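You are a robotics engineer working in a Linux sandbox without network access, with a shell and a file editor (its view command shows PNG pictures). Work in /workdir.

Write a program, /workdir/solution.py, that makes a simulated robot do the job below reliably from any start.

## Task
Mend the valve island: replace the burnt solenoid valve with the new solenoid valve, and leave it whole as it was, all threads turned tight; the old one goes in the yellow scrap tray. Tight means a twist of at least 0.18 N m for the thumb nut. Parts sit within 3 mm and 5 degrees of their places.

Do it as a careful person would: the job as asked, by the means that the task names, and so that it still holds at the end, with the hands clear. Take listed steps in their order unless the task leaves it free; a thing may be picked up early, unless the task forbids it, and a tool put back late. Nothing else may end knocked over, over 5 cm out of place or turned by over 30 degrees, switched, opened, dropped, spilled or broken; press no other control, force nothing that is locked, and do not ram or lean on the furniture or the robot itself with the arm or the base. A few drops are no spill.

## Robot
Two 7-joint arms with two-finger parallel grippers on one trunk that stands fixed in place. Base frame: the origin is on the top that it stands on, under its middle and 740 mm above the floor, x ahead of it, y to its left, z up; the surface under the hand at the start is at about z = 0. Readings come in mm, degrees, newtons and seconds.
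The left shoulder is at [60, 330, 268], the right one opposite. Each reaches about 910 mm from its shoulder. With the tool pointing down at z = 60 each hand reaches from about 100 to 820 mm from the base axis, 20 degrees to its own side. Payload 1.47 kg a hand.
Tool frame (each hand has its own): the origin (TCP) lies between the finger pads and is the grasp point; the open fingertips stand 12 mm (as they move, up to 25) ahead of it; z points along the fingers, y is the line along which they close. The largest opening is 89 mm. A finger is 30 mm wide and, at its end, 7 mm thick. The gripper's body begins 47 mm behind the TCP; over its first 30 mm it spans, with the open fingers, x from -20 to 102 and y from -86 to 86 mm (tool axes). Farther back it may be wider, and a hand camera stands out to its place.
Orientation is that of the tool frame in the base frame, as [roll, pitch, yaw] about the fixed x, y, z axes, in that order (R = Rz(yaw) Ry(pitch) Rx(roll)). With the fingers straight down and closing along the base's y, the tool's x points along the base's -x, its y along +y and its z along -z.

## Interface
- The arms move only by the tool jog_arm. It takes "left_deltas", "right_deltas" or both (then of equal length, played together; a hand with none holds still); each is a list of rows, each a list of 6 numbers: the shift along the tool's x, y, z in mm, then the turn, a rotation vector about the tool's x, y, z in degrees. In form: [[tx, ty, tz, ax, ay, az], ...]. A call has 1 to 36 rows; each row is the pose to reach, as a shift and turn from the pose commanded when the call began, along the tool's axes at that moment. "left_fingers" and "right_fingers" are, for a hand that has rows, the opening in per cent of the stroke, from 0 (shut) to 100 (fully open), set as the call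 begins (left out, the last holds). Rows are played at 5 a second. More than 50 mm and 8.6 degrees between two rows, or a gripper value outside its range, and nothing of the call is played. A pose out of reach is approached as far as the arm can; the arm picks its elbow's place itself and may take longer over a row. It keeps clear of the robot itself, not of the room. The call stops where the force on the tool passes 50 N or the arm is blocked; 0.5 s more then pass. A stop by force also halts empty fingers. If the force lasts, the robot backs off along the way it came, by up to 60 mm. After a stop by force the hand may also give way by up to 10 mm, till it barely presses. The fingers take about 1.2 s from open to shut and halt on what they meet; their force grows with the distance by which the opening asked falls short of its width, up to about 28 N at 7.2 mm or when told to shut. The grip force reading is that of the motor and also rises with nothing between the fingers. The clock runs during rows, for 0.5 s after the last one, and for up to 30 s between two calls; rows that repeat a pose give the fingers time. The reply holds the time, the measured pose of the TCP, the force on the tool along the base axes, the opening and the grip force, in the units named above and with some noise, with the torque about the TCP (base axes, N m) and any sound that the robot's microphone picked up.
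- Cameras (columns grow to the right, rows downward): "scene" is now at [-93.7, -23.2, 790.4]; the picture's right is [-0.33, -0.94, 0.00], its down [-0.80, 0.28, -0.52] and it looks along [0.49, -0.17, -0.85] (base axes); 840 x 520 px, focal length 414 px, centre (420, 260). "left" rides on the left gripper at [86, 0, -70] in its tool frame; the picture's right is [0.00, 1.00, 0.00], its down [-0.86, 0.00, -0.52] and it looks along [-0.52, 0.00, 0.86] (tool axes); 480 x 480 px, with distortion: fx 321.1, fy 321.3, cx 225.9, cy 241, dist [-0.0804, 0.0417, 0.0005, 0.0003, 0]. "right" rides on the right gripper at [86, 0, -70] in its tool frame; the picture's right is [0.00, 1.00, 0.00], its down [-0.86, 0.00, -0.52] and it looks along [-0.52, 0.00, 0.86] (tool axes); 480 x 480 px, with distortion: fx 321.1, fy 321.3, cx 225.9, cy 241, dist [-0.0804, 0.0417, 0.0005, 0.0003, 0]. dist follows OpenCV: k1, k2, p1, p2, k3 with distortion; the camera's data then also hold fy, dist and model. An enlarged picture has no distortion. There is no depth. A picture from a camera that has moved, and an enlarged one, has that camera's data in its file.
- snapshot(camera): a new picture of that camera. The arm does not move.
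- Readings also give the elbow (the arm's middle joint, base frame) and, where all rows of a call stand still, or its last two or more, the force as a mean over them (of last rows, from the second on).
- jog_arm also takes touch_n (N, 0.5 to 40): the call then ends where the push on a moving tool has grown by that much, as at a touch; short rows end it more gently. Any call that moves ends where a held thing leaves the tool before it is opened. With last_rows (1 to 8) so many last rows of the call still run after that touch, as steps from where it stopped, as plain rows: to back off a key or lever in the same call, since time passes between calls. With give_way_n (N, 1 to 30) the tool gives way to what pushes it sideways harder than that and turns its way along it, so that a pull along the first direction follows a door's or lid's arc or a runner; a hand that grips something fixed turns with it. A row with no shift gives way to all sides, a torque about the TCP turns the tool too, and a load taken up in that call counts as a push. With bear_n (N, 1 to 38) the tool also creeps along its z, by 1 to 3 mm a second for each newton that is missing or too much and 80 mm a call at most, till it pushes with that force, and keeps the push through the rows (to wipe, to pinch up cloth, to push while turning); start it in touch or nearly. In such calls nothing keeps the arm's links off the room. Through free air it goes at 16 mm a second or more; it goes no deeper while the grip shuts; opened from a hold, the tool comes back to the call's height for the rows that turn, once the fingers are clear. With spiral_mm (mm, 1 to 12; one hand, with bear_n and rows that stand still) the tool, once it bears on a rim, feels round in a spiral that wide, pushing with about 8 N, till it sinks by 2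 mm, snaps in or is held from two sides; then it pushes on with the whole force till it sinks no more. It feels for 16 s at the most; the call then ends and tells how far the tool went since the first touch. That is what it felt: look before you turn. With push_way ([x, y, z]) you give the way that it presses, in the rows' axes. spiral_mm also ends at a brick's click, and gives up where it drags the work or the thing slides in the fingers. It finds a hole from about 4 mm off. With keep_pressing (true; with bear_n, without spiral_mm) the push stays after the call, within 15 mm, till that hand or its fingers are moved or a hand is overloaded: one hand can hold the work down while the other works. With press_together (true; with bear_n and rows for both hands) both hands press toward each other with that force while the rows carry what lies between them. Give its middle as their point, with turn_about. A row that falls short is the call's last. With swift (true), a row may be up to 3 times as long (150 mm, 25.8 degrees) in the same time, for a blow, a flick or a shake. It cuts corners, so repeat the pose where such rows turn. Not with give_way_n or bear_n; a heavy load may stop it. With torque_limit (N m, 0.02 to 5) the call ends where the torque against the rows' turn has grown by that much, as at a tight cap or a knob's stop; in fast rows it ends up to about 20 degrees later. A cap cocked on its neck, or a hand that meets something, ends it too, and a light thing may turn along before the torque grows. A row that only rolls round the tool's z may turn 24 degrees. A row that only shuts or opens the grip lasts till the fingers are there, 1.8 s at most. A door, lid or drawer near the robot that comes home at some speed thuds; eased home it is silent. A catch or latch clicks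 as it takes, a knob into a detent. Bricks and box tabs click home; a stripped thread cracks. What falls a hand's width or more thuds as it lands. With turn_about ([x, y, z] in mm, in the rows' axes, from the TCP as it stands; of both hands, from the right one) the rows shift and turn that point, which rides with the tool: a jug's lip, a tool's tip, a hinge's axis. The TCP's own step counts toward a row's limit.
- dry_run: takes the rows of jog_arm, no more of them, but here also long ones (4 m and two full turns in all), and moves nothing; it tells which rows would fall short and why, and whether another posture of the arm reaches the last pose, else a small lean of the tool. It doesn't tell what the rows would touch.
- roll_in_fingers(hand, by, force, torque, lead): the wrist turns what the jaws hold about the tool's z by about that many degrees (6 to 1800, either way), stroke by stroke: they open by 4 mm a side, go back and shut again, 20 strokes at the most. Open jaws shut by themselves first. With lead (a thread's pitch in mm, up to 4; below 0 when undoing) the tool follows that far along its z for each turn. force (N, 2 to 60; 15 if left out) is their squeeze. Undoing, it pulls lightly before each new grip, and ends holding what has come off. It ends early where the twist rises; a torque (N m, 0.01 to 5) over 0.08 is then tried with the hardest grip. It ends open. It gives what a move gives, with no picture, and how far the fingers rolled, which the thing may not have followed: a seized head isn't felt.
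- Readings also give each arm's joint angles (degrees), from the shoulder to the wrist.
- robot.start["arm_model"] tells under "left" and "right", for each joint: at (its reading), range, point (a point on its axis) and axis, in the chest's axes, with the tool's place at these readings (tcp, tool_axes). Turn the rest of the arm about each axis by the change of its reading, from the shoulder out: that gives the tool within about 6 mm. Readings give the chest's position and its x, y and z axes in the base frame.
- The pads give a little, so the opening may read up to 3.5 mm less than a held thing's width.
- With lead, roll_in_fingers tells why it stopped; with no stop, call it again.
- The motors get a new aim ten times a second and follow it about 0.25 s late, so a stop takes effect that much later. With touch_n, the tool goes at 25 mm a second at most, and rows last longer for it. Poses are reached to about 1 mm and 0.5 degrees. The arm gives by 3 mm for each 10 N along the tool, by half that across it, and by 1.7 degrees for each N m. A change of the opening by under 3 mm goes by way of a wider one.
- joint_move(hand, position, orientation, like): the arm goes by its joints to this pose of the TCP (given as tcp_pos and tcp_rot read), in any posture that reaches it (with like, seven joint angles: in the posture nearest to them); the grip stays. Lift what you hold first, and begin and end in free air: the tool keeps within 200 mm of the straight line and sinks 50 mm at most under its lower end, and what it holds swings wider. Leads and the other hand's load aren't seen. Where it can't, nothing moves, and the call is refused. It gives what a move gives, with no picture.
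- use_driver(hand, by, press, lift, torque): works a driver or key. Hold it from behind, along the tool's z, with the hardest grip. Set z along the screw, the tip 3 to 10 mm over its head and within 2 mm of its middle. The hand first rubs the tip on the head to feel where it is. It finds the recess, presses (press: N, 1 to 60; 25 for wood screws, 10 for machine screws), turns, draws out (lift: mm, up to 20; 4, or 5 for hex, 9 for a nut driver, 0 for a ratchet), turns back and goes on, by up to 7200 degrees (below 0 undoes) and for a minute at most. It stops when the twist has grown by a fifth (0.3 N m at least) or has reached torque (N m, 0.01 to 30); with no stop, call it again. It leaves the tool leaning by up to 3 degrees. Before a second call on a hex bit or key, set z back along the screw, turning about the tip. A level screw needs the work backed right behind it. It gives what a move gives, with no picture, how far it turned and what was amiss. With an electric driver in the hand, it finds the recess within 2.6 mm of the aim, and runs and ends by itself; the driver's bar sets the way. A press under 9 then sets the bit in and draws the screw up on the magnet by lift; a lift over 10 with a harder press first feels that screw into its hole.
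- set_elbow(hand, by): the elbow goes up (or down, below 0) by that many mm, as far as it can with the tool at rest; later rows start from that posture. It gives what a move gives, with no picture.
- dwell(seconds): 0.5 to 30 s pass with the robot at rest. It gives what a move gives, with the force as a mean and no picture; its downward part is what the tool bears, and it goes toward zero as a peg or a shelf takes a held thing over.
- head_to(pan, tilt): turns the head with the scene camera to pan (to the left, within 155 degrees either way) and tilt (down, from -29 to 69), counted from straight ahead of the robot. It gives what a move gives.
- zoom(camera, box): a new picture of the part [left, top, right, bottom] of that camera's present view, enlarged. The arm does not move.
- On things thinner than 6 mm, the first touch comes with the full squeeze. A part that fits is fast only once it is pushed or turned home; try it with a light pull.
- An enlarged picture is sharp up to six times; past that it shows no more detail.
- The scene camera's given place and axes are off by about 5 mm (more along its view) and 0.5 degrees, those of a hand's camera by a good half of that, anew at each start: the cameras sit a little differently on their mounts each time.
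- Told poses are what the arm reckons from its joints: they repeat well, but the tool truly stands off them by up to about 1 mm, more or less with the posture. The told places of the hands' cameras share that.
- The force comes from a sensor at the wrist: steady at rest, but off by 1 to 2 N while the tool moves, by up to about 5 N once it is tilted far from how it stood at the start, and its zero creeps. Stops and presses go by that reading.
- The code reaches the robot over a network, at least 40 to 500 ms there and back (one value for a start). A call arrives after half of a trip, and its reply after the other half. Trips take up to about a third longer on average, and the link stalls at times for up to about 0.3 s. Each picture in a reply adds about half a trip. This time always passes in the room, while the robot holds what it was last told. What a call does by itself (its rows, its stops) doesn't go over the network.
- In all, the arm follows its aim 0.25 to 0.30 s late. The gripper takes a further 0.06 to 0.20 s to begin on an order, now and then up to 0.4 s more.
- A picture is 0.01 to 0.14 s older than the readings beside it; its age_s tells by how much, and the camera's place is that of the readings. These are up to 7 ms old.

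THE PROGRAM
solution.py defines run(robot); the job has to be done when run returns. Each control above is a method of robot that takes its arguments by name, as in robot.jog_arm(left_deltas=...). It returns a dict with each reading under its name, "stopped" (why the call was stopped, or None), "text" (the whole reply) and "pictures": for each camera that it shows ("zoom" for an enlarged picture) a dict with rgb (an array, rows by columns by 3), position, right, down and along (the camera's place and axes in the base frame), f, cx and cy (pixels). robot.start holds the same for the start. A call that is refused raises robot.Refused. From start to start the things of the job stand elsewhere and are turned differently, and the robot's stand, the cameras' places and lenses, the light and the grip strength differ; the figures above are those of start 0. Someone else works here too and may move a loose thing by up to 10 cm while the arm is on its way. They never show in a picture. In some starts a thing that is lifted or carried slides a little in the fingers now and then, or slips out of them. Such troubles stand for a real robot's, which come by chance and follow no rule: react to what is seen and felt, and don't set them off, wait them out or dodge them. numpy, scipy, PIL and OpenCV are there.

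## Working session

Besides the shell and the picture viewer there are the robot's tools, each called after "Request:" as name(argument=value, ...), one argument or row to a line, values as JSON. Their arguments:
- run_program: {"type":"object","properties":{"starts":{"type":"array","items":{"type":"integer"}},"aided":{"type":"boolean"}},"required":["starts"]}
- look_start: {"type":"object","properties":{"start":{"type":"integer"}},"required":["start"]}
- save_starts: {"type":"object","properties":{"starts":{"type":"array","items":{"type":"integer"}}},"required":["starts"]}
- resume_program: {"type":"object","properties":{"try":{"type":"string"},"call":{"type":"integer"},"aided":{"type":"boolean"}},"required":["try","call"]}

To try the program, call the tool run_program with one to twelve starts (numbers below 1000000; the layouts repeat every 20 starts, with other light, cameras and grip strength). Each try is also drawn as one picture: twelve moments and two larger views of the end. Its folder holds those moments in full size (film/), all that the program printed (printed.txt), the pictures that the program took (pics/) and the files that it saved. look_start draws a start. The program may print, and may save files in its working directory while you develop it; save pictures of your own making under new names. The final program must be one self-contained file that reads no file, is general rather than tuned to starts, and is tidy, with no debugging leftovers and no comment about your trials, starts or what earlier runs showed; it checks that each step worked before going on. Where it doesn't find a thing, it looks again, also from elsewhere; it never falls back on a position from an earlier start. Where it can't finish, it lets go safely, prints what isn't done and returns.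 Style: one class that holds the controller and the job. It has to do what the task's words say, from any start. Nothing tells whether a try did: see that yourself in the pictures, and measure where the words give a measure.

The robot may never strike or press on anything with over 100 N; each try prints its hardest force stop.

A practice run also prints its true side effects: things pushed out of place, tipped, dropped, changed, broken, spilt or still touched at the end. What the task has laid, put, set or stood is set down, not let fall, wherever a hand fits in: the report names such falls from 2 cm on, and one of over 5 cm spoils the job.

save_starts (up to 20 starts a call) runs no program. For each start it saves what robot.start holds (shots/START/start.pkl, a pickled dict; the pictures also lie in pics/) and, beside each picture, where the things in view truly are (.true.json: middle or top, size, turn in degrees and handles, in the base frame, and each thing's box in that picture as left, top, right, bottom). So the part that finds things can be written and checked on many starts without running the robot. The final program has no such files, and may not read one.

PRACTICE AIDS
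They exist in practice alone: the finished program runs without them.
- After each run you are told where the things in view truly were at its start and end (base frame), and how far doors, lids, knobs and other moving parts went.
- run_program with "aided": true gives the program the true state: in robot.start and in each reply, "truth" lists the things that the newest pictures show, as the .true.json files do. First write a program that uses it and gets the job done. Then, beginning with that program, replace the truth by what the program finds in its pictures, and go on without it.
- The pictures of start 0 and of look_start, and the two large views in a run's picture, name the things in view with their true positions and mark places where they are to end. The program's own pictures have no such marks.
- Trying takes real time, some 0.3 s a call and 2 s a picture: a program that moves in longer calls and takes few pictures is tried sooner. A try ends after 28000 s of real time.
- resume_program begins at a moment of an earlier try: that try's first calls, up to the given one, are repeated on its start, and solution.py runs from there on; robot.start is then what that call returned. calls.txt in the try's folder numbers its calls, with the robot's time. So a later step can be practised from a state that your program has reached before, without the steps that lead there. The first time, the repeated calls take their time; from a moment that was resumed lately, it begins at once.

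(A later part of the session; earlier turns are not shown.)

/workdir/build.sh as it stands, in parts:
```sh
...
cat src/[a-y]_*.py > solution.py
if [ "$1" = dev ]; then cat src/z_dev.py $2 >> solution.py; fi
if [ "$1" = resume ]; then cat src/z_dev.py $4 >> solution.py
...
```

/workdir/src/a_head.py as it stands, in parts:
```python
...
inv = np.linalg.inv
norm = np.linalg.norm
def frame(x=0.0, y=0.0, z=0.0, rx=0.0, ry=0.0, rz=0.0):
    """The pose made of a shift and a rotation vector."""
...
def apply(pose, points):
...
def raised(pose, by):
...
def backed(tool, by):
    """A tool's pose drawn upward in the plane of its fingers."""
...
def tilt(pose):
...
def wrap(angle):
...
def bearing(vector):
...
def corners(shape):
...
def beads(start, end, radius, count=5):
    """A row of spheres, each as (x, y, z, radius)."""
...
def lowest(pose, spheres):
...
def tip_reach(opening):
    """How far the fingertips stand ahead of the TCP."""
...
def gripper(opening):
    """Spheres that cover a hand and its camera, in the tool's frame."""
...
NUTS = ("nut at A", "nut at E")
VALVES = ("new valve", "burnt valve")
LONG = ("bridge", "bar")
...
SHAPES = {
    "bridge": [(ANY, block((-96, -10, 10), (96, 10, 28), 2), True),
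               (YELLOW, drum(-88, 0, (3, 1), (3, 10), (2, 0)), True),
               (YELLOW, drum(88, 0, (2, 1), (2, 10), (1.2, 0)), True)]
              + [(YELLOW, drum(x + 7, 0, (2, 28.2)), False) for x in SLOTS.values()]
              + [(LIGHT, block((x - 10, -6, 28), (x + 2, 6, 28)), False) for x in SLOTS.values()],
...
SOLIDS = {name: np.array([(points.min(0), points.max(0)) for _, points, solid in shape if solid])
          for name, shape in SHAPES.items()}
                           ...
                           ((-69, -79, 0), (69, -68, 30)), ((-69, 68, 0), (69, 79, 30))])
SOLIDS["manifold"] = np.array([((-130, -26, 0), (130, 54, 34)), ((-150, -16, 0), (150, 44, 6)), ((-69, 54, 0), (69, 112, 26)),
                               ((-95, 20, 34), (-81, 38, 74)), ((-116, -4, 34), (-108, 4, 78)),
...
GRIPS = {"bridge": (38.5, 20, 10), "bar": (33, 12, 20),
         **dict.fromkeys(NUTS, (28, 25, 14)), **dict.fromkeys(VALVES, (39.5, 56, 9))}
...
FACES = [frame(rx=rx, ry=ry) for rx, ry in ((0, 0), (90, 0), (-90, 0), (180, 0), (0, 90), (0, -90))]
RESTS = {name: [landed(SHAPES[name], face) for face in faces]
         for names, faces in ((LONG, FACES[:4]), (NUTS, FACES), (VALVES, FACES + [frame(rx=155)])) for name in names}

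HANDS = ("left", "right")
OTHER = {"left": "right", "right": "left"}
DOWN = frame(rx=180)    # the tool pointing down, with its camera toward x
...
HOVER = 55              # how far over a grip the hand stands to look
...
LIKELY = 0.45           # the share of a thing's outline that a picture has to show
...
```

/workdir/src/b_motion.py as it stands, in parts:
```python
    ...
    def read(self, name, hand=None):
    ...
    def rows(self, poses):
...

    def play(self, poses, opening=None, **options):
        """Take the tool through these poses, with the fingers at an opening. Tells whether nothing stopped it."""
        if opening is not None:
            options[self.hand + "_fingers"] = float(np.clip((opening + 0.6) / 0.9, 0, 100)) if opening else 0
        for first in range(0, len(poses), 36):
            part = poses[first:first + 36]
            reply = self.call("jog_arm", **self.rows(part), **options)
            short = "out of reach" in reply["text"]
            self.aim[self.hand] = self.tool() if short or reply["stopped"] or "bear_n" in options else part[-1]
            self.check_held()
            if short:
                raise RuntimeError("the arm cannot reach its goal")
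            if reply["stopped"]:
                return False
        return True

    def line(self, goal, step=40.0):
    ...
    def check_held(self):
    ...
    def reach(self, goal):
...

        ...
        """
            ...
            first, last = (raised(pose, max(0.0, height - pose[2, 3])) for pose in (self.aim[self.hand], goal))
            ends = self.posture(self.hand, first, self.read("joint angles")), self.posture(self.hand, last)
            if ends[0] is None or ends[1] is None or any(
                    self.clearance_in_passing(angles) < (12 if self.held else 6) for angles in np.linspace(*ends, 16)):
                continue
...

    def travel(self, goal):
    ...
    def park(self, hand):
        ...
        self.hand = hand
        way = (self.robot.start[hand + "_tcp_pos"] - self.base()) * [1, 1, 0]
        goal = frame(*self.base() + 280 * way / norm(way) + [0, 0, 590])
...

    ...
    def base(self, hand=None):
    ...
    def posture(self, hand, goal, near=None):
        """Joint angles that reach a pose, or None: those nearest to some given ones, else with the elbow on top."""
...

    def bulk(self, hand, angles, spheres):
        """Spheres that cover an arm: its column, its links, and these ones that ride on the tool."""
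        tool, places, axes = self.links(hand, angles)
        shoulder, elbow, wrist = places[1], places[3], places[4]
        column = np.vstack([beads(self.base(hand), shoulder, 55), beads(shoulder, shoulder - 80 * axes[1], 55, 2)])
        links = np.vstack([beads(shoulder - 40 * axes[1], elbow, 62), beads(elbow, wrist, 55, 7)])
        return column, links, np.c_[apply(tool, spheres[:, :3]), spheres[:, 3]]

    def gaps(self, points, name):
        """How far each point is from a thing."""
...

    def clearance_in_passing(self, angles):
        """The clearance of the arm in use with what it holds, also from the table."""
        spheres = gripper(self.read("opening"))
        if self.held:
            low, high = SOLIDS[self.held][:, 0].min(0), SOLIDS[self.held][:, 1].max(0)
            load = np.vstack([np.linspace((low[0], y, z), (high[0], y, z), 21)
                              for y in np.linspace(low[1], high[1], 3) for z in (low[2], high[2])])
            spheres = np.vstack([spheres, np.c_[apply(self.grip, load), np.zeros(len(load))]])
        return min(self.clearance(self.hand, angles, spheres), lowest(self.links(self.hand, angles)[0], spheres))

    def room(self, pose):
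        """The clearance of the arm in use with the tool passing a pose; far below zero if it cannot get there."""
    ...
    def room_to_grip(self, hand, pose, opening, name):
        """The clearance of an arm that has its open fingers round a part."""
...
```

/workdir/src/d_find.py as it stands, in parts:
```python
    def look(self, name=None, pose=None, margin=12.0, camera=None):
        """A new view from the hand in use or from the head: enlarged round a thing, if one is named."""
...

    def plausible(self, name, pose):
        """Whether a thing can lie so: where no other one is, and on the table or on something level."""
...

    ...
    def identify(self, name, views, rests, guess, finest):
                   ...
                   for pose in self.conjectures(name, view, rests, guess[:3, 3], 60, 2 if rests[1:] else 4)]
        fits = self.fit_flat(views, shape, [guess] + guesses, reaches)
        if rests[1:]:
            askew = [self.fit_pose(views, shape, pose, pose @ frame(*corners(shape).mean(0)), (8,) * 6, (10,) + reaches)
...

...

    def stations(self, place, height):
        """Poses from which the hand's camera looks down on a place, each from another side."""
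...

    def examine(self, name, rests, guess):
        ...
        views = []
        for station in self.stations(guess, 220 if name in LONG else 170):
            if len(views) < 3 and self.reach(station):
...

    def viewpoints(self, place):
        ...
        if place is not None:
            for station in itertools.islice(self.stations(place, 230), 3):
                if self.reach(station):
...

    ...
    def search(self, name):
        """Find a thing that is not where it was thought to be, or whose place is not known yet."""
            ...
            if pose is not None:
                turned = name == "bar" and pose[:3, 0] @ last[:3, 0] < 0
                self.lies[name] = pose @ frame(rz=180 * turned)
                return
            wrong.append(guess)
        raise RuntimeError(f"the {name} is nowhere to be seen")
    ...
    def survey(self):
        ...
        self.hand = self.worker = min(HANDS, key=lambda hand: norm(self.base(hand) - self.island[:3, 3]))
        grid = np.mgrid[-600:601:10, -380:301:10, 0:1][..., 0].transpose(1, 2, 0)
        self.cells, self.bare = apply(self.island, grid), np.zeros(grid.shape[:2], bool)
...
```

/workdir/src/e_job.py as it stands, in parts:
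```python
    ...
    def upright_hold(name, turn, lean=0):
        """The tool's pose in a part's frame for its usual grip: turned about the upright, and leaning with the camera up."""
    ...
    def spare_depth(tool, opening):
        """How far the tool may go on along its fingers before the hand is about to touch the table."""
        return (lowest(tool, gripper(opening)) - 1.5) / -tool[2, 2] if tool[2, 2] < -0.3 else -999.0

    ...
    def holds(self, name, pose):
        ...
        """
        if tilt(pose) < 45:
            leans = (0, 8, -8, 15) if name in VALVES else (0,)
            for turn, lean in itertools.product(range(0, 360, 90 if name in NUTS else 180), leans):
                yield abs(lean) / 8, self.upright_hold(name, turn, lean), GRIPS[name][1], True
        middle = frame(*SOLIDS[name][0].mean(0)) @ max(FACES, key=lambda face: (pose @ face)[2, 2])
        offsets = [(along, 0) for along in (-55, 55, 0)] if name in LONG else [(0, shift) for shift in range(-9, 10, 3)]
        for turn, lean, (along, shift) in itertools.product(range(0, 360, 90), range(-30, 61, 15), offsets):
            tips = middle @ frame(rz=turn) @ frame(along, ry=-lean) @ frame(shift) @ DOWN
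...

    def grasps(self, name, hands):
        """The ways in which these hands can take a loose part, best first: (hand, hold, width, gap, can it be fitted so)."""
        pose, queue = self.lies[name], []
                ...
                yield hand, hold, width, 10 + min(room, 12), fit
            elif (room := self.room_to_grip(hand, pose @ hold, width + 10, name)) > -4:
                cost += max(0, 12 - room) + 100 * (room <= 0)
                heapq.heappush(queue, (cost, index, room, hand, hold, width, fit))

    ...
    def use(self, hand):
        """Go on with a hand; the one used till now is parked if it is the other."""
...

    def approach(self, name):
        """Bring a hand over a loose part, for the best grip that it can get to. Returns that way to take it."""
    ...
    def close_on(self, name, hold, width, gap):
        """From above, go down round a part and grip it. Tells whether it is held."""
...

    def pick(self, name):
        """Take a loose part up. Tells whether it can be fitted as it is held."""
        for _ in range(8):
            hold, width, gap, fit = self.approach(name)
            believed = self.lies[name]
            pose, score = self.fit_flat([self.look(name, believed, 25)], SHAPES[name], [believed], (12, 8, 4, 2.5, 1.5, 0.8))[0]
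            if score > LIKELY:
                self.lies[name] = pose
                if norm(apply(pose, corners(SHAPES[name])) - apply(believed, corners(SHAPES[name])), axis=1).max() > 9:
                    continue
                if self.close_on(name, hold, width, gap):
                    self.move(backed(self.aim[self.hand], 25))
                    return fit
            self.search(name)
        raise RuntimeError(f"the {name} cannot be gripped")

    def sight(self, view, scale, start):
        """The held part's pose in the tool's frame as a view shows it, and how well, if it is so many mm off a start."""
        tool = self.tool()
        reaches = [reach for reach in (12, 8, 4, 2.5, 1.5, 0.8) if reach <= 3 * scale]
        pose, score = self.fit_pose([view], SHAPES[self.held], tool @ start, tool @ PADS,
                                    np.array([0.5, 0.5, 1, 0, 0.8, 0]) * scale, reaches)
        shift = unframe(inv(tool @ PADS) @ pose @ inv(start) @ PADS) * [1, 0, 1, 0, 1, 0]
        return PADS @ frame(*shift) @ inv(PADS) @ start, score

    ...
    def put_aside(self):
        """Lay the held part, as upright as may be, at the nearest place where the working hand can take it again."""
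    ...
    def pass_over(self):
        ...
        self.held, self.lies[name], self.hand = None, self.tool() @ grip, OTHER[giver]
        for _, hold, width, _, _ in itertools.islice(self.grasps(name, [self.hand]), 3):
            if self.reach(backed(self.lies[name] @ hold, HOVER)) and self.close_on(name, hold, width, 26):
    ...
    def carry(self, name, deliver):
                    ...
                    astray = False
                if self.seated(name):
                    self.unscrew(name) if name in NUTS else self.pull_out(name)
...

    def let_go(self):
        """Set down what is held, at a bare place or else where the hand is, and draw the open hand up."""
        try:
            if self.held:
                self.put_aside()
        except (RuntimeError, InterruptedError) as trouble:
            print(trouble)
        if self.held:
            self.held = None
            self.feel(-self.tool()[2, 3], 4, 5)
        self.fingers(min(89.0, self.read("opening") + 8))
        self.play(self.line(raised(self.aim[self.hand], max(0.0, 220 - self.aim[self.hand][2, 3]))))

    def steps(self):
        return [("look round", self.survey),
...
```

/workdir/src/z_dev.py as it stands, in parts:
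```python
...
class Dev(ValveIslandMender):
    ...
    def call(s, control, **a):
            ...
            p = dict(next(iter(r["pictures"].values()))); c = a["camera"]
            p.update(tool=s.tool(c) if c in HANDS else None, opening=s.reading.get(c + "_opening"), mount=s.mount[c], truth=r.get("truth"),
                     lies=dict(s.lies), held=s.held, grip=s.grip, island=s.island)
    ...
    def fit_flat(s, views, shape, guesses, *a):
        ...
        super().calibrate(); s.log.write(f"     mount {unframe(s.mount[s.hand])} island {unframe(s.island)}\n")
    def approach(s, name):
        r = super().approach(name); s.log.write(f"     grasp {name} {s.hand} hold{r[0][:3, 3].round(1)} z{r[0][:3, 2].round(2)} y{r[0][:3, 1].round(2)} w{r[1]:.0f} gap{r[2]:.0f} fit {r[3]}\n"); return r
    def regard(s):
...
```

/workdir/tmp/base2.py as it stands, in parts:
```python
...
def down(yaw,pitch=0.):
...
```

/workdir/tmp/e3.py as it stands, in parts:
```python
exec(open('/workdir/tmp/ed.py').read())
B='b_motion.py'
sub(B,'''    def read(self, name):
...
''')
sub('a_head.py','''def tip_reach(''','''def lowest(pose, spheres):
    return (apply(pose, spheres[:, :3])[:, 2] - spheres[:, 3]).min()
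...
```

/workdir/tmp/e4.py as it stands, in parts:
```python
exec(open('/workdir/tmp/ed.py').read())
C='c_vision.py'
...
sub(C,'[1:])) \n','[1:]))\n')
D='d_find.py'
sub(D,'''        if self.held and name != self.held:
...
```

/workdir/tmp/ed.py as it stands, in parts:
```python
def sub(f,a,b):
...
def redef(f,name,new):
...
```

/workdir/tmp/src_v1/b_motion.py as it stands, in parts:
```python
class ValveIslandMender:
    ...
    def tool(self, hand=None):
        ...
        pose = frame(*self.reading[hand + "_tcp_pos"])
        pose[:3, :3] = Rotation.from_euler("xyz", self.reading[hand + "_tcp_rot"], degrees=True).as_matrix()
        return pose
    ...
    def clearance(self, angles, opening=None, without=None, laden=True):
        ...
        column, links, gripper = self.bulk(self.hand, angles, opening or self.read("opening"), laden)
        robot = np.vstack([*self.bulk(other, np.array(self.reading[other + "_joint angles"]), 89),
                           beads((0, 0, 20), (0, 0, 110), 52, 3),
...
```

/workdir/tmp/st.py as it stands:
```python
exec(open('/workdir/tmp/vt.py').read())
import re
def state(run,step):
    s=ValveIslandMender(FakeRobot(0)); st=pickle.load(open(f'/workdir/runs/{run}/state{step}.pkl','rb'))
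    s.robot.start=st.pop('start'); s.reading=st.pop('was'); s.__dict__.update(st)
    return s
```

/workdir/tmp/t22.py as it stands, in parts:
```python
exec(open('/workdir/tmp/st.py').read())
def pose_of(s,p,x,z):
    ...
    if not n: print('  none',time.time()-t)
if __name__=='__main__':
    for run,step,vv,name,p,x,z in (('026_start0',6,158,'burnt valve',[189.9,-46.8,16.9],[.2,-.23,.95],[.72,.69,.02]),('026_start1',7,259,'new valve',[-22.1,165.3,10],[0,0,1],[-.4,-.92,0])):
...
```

```bash
cd /workdir && grep -h "set_down/release/fingers" runs/025_start9/log.txt | cut -c1-130; cat > tmp/e1.py <<'E'
exec(open('/workdir/tmp/ed.py').read())
redef('b_motion.py','play','''
    def play(self, poses, opening=None, **options):
        """Take the tool through these poses, with the fingers at an opening. Tells whether it got to the last."""
        if opening is not None:
            options[self.hand + "_fingers"] = float(np.clip((opening + 0.6) / 0.9, 0, 100)) if opening else 0
        for first in range(0, len(poses), 36):
            part = poses[first:first + 36]
            reply = self.call("jog_arm", **self.rows(part), **options)
            short = reply["stopped"] or "out of reach" in reply["text"]
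            self.aim[self.hand] = self.tool() if short or "bear_n" in options else part[-1]
            self.check_held()
            if short:
                return False
        return True
''')
redef('b_motion.py','reach','''
    def ways(self, start, angles, goal):
        """The clear ways from a pose and its posture to a goal, lowest first: straight up, by the joints, straight down.

        Each is given as the poses before and after the move by the joints, and the posture after it.
        """
        final = self.posture(self.hand, goal)
        for height in (0, 70, 95, 115, 135, 160, 200, 260, 340, 450) if final is not None else ():
            first, last = (raised(pose, max(0.0, height - pose[2, 3])) for pose in (start, goal))
            ends = self.posture(self.hand, first, angles), self.posture(self.hand, last)
            if (ends[0] is not None and ends[1] is not None
                    and all(self.clearance_in_passing(turn) > (12 if self.held else 6) for turn in np.linspace(*ends, 16))
                    and all(self.clearance_from_robot(self.hand, turn) > 5 for turn in np.linspace(ends[1], final, 5))):
                yield first, last, ends[1]

    def reach(self, goal, detours=(0.5, 0, 1)):
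        """Go to a pose by a clear way, if need be with a detour high in front of the arm. Tells whether there is one."""
        start = self.aim[self.hand]
        for first, last, angles in self.ways(start, self.read("joint angles"), goal):
            if first[2, 3] > self.aim[self.hand][2, 3]:
                self.move(first)
            if self.swing(last, angles):
                if last[2, 3] > goal[2, 3]:
                    self.move(goal)
                return True
        for share in detours:
            azimuth = self.azimuth(start) + share * wrap(self.azimuth(goal) - self.azimuth(start))
            hub = frame(*self.base(), rz=azimuth) @ frame(310, 0, 220) @ DOWN
            if self.room(hub) > 12 and any(self.ways(hub, self.posture(self.hand, hub), goal)) and self.reach(hub, ()):
                return self.reach(goal, ())
        return False
''')
redef('b_motion.py','bulk','''
    def bulk(self, hand, angles, spheres):
        """Spheres that cover an arm: its column, its links, and these ones that ride on the tool."""
        tool, places, axes = self.links(hand, angles)
        shoulder, elbow, wrist = places[1], places[3], places[4]
        column = np.vstack([beads(self.base(hand), shoulder, 55), beads(shoulder, shoulder - 80 * axes[1], 55, 2)])
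        links = np.vstack([beads(shoulder - 40 * axes[1], elbow, 62), beads(elbow, wrist, 55, 7)])
        return column, links, np.c_[apply(tool, spheres[:, :3]), spheres[:, 3]]
''')
redef('b_motion.py','clearance','''
    def clearance_from_robot(self, hand, angles, spheres=gripper(89)):
        """How near an arm with these spheres on its tool comes to the other arm, the head's stand or its own column."""
        other = OTHER[hand]
        column, links, riders = self.bulk(hand, angles, spheres)
        robot = np.vstack([*self.bulk(other, self.read("joint angles", other), gripper(self.read("opening", other))),
                           beads((0, 0, 20), (0, 0, 110), 52, 3),
                           beads((0, 0, 120), self.mount["scene"][:3, 3], 22, 20)])
        return min((norm(mine[:, None, :3] - theirs[:, :3], axis=2) - mine[:, 3:] - theirs[:, 3]).min()
                   for mine, theirs in ((np.vstack([links, riders]), robot), (riders, column)))

    def clearance(self, hand, angles, spheres, without=None):
        """How near such an arm comes to the things, all but one, or to the rest of the robot."""
        arm = np.vstack(self.bulk(hand, angles, spheres)[1:])
        gaps = [(self.gaps(arm[:, :3], name) - arm[:, 3]).min() for name in self.lies if name != without]
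        return min(gaps + [self.clearance_from_robot(hand, angles, spheres)])
''')
redef('b_motion.py','clearance_in_passing','''
    def clearance_in_passing(self, angles):
        """The clearance of the arm in use with what it holds, also from the table."""
        spheres = gripper(self.read("opening"))
        if self.held:
            spheres = np.vstack([spheres, np.pad(apply(self.grip, extent(self.held)), ((0, 0), (0, 1)))])
        return min(self.clearance(self.hand, angles, spheres), lowest(self.links(self.hand, angles)[0], spheres))
''')
sub('a_head.py','''HANDS = ("left", "right")''','''
def extent(name):
    """Points over the box that a part fills."""
    low, high = SOLIDS[name][:, 0].min(0), SOLIDS[name][:, 1].max(0)
    return np.vstack([np.linspace((low[0], y, z), (high[0], y, z), 21)
                      for y in np.linspace(low[1], high[1], 3) for z in (low[2], high[2])])


HANDS = ("left", "right")''')
sub('a_head.py','''         for names, faces in ((LONG, FACES[:4]), (NUTS, FACES), (VALVES, FACES + [frame(rx=155)])) for name in names}''','''         for names, faces in ((LONG, FACES[:4]), (NUTS, FACES + [frame(rx=42)]), (VALVES, FACES + [frame(rx=155)]))
         for name in names}''')
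sub('a_head.py','((-150, -16, 0), (150, 44, 6))','((-150, -16, 0), (150, 44, 4))')
redef('d_find.py','plausible','''
    def seated(self, name, pose):
        """Whether a part that lies so is in its seat, or on the way into it."""
        if name not in self.homes:
            return False
        offset = inv(self.homes[name]) @ pose
        return norm(offset[:2, 3]) < 4 and -3 < offset[2, 3] < GRIPS[name][2] - 2 and tilt(offset) < 10

    def plausible(self, name, pose):
        """Whether a thing can lie so: in its seat, or where no other one is, and on the table or on something level."""
        points = apply(pose, corners(SHAPES[name]))
        others = [other for other in self.lies if other != name]
        borne = name == "island" or points[:, 2].min() < 6 or any(
            self.gaps(points, other).min() < 20 for other in others if other != "leaflet")
        return self.seated(name, pose) or borne and all(self.gaps(points.mean(0), other) > 3 for other in others)
''')
redef('e_job.py','seated','')
sub('e_job.py','if self.seated(name):','if self.seated(name, self.lies[name]):')
sub('d_find.py','''        fits = self.fit_flat(views, shape, [guess] + guesses, reaches)
        if rests[1:]:''','''        if rests[1:] and name in self.homes and norm((guess - self.homes[name])[:2, 3]) < 60:
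            guesses += [raised(self.homes[name], by) for by in range(0, GRIPS[name][2] + 1, 5)]
        fits = self.fit_flat(views, shape, [guess] + guesses, reaches)
        if rests[1:]:''')
redef('d_find.py','stations','''
    def stations(self, place, height, leans):
        """Poses from which the hand's camera looks down on a place, each from another side."""
        for heading in (0, 120, -120, 60, -60, 180):
            spot = frame(*place[:3, 3] * [1, 1, 0.5], rz=self.azimuth(place) + heading)
            poses = [spot @ frame(ry=-lean) @ frame(z=height) @ DOWN for lean in leans]
            yield from itertools.islice((pose for pose in poses if self.room(pose) > 15), 1)
''')
sub('d_find.py','self.stations(guess, 220 if name in LONG else 170):','self.stations(guess, 210 if name in LONG else 160, (-10, 10, 35)):')
sub('d_find.py','self.stations(place, 230), 3)','self.stations(place, 230, (10, -20, 35)), 3)')
sub('d_find.py','''                turned = name == "bar" and pose[:3, 0] @ last[:3, 0] < 0
                self.lies[name] = pose @ frame(rz=180 * turned)
                return
''','''                if name == "bar" and pose[:3, 0] @ last[:3, 0] < 0:     # it is alike from both ends
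                    pose = pose @ frame(rz=180)
                if name in NUTS:        # it is round, so its x may as well be level
                    pose = pose @ frame(rz=bearing(pose[2]) - 90)
                self.lies[name] = pose
                return
''')
sub('d_find.py','-380:301:10','-380:91:10')
sub('e_job.py','''        if tilt(pose) < 45:
            leans = (0, 8, -8, 15) if name in VALVES else (0,)
            for turn, lean in itertools.product(range(0, 360, 90 if name in NUTS else 180), leans):
                yield abs(lean) / 8, self.upright_hold(name, turn, lean), GRIPS[name][1], True
''','''        leans = (0, 8, -8, 15) if name in VALVES else (0,)
        for turn, lean in itertools.product(range(0, 360, 90 if name in NUTS else 180), leans):
            hold = self.upright_hold(name, turn, lean)
            if tilt(pose) < 35 and self.spare_depth(pose @ hold, GRIPS[name][1]) > -1:
                yield abs(lean) / 8, hold, GRIPS[name][1], True
''')
sub('e_job.py','if tool[2, 2] < -0.3 else','if tool[2, 2] < -0.45 else')
sub('e_job.py','''            elif (room := self.room_to_grip(hand, pose @ hold, width + 10, name)) > -4:
                cost += max(0, 12 - room) + 100 * (room <= 0)
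                heapq.heappush(queue, (cost, index, room, hand, hold, width, fit))''','''            elif (room := self.room_to_grip(hand, pose @ hold, width + 10, name)) > least:
                heapq.heappush(queue, (cost + max(0, 12 - room), index, room, hand, hold, width, fit))''')
sub('e_job.py','''    def grasps(self, name, hands):
        """The ways in which these hands can take a loose part, best first: (hand, hold, width, gap, can it be fitted so)."""''','''    def grasps(self, name, hands, least):
        """The ways in which these hands can take a loose part with a least clearance, best first.

        Each is (hand, hold, width, how much wider to open, can the part be fitted as so held).
        """''')
sub('e_job.py','self.grasps(name, [self.hand]), 3)','self.grasps(name, [self.hand], 0), 3)')
redef('e_job.py','approach','''
    def approach(self, name, least):
        """Bring a hand over a loose part, for the best grip that it can get to. Returns that way to take it, or None."""
        for hand, hold, width, gap, fit in itertools.islice(self.grasps(name, HANDS, least), 40):
            hover = backed(self.lies[name] @ hold, HOVER)
            if self.room_to_grip(hand, hover, 89, name) > 6:
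                self.use(hand)
                if self.reach(hover):
                    return hold, width, gap, fit
        return None

    def nudge(self, name):
        """Draw a part out into the open, with the shut fingertips pressing lightly on top of it."""
        points = apply(self.lies[name], extent(name))
        shifts = [apply(frame(rz=turn), [length, 0, 0]) for turn in range(0, 360, 30) for length in (15, 30, 45)]
        shift = max(shifts, key=lambda shift: min(self.gaps(points + shift, other).min() + self.gaps(points + shift / 2, other).min()
                                                  for other in self.lies if other != name))
        body = apply(self.lies[name], SHAPES[name][name == "bar"][1])
        tools = [(hand, frame(*body[:, :2].mean(0), body[:, 2].max(), rz=turn) @ frame(ry=-lean) @ frame(z=tip_reach(0)) @ DOWN)
                 for hand in (self.worker, OTHER[self.worker]) for lean in (0, 20) for turn in range(0, 360, 30)]
        rooms = [min(10, *(self.room_to_grip(hand, frame(*way) @ tool, 0, name) for way in (0 * shift, shift)))
                 for hand, tool in tools]
        hand, tool = tools[np.argmax(rooms)]
        if max(rooms) < 0:
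            raise RuntimeError(f"no hand can get at the {name}")
        self.use(hand)
        self.fingers(0)
        self.travel(raised(tool, HOVER))
        if self.feel(8 - HOVER, 3, 5) or self.feel(-16, 2):
            self.play(self.line(frame(*shift) @ self.aim[hand], 3), bear_n=4)
        self.move(backed(self.aim[hand], HOVER))
        self.fingers(89)
''')
redef('e_job.py','pick','''
    def pick(self, name):
        """Take a loose part up. Tells whether it can be fitted as it is held."""
        points, least = corners(SHAPES[name]), 0
        for _ in range(12):
            way = self.approach(name, least)
            if way is None:
                self.nudge(name)
                least = 0
            else:
                believed = self.lies[name]
                view = self.look(name, believed, 25)
                pose, score = self.fit_flat([view], SHAPES[name], [believed], (12, 8, 4, 2.5, 1.5, 0.8))[0]
                if score > LIKELY:
                    self.lies[name] = pose
                    if norm(apply(pose, points) - apply(believed, points), axis=1).max() > 9:
                        continue
                    if self.close_on(name, *way[:3]):
                        self.move(backed(self.aim[self.hand], 25))
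                        return way[3]
                least += 4
            self.search(name)
        raise RuntimeError(f"the {name} cannot be gripped")
''')
redef('e_job.py','let_go','''
    def let_go(self):
        """Set down what is held, at a bare place or else where the hand is, and draw the open hand up."""
        try:
            if self.held:
                self.put_aside()
        except (RuntimeError, InterruptedError) as trouble:
            print(trouble)
        if self.held:
            self.held = None
            self.feel(-self.tool()[2, 3], 4, 5)
        self.fingers(min(89.0, self.read("opening") + 8))
        self.play(self.line(raised(self.aim[self.hand], max(0.0, 220 - self.aim[self.hand][2, 3]))))
''')
sub('z_dev.py','''    def approach(s, name):
        r = super().approach(name); s.log''','''    def approach(s, name, least):
        r = super().approach(name, least)
        if r is None: s.log.write(f"     grasp {name} NONE\\n"); return r
        s.log''')
E
python3 tmp/e1.py; ./build.sh dev; cat > tmp/t23.py <<'E'
exec(open('/workdir/tmp/st.py').read())
class Sim(ValveIslandMender):
    def move(s,goal,*a,**k): s.put(goal,s.posture(s.hand,goal,s.read('joint angles')),'move')
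    def swing(s,goal,angles): s.put(goal,angles,'swing'); return True
    def put(s,goal,a,w):
        s.aim[s.hand]=goal; s.reading[s.hand+'_joint angles']=a; s.reading[s.hand+'_tcp_pos']=goal[:3,3]; s.reading[s.hand+'_tcp_rot']=Rotation.from_matrix(goal[:3,:3]).as_euler('xyz',degrees=True)
        print('   ',w,s.hand,(inv(s.island)@goal)[:3,3].round(),'lean',round(180-tilt(goal)),'h',round(bearing((inv(s.island)@goal)[:3,0])))
    def regard(s): pass
    def feel(s,by,*a): s.move(backed(s.aim[s.hand],max(by,-47) if by<-40 else by*.7)); return by>-25
    def fingers(s,o): s.reading[s.hand+'_opening']=o
    def play(s,poses,*a,**k): s.move(poses[-1]); return True
def sim(run):
    s=state(run,99); s.__class__=Sim; s.cells=s.cells[:,:48]; s.bare=s.bare[:,:48]; print(run); return s
if __name__=='__main__':
    for run in ('027_start10','027_start4'):
        s=sim(run); t=time.time(); s.put_aside(); print(time.time()-t)
    s=state('027_start6',99); print(s.clearance_from_robot(s.hand,s.read('joint angles')))
    for run,name in (('027_start7','bar'),('027_start11',NUTS[0])):
        s=sim(run); print((inv(s.island)@s.lies[name])[:3,3]); t=time.time(); s.nudge(name); print(time.time()-t)
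E
python3 tmp/t23.py
```

```text
#39 t46 put_aside/set_down/release/fingers r {'fingers': 36.22} [-49.7 -80.1  38.2] h-179.8 t0.1 F[-0.1 -0.3 -0.3] Tz-0.01 op32.0 
#73 t134 put_aside/set_down/release/fingers r {'fingers': 41.78} [-190.3   10.    27.3] h-179.8 t0.2 F[ 0.6  0.  -0.1] Tz0.01 op37
#108 t224 put_aside/set_down/release/fingers r {'fingers': 41.78} [190.6   0.8  27.9] h0.2 t0.1 F[ 0.5 -0.2 -0.4] Tz-0.01 op37.1 
#123 t246 put_aside/set_down/release/fingers r {'fingers': 27.33} [ 150.2 -119.4   33.6] h179.9 t0.1 F[ 0.1 -0.2 -0.4] Tz0.0 op24.
#141 t274 scrap/set_down/release/fingers r {'fingers': 76.22} [300.1  22.9  43.3] h-179.7 t0.1 F[ 0.1 -0.7 -0.6] Tz0.0 op67.8 
#161 t301 rearrange/put_aside/set_down/release/fingers r {'fingers': 36.22} [-300.3  149.6   38.5] h-45.1 t29.9 F[ 0.2  0.1 -1. ] 
1540 solution.py
027_start10
    move right [-213.  151.  135.] lean 15 h -156
    swing right [ 75.  -7. 220.] lean 0 h 77
    swing right [441.  41.  69.] lean 15 h -45
    move right [441.  41.  69.] lean 15 h -45
    move right [441.  41.  51.] lean 15 h -45
    move right [441.  41.  34.] lean 15 h -45
    move right [441.  41.  89.] lean 15 h -45
12.501731157302856
027_start4
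    move right [-340.  160.   70.] lean 30 h -135
    swing right [ 48. -34. 220.] lean 0 h 63
    swing right [ 283. -258.   95.] lean 60 h 0
    move right [ 283. -258.   67.] lean 60 h 0
    move right [ 283. -258.   67.] lean 60 h 0
    move right [ 283. -258.   49.] lean 60 h 0
    move right [ 283. -258.   32.] lean 60 h 0
    move right [ 283. -258.   87.] lean 60 h 0
13.855300664901733
10.668138430961108
027_start7
[-38.58 -41.84   0.  ]
    swing right [-39. -42. 102.] lean 0 h -180
    move right [-39. -42.  55.] lean 0 h -180
    move right [-39. -42.  43.] lean 0 h -180
    move right [-26. -49.  43.] lean 0 h -180
    move right [-26. -49.  98.] lean 0 h -180
0.6045174598693848
027_start11
[-146.62   14.65   12.6 ]
    swing right [-143.   14.  103.] lean 20 h 75
    move right [-143.   14.   56.] lean 20 h 75
    move right [-143.   14.   45.] lean 20 h 75
    move right [-187.   26.   45.] lean 20 h 75
    move right [-187.   26.  100.] lean 20 h 75
0.6012651920318604
```

```bash
cd /workdir && ls && wc -l src/* && cat build.sh
```

```text
build.sh
pics
runs
shots
solution.py
src
start0
tmp
  214 src/a_head.py
  218 src/b_motion.py
  223 src/c_vision.py
  276 src/d_find.py
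  485 src/e_job.py
  124 src/z_dev.py
 1540 total
#!/bin/bash
# build.sh | build.sh dev [expfile] | build.sh resume RUN STEP [expfile]
cd /workdir
cat src/[a-y]_*.py > solution.py
if [ "$1" = dev ]; then cat src/z_dev.py $2 >> solution.py; fi
if [ "$1" = resume ]; then cat src/z_dev.py $4 >> solution.py
python3 -c "
import base64,zlib
print('RESUME = (%r, $3)' % base64.b64encode(zlib.compress(open('runs/$2/state$3.pkl','rb').read())).decode())" >> solution.py; grep "^STEP $3 " runs/$2/log.txt; fi
python3 -m py_compile solution.py && rm -rf __pycache__; wc -l solution.py
```

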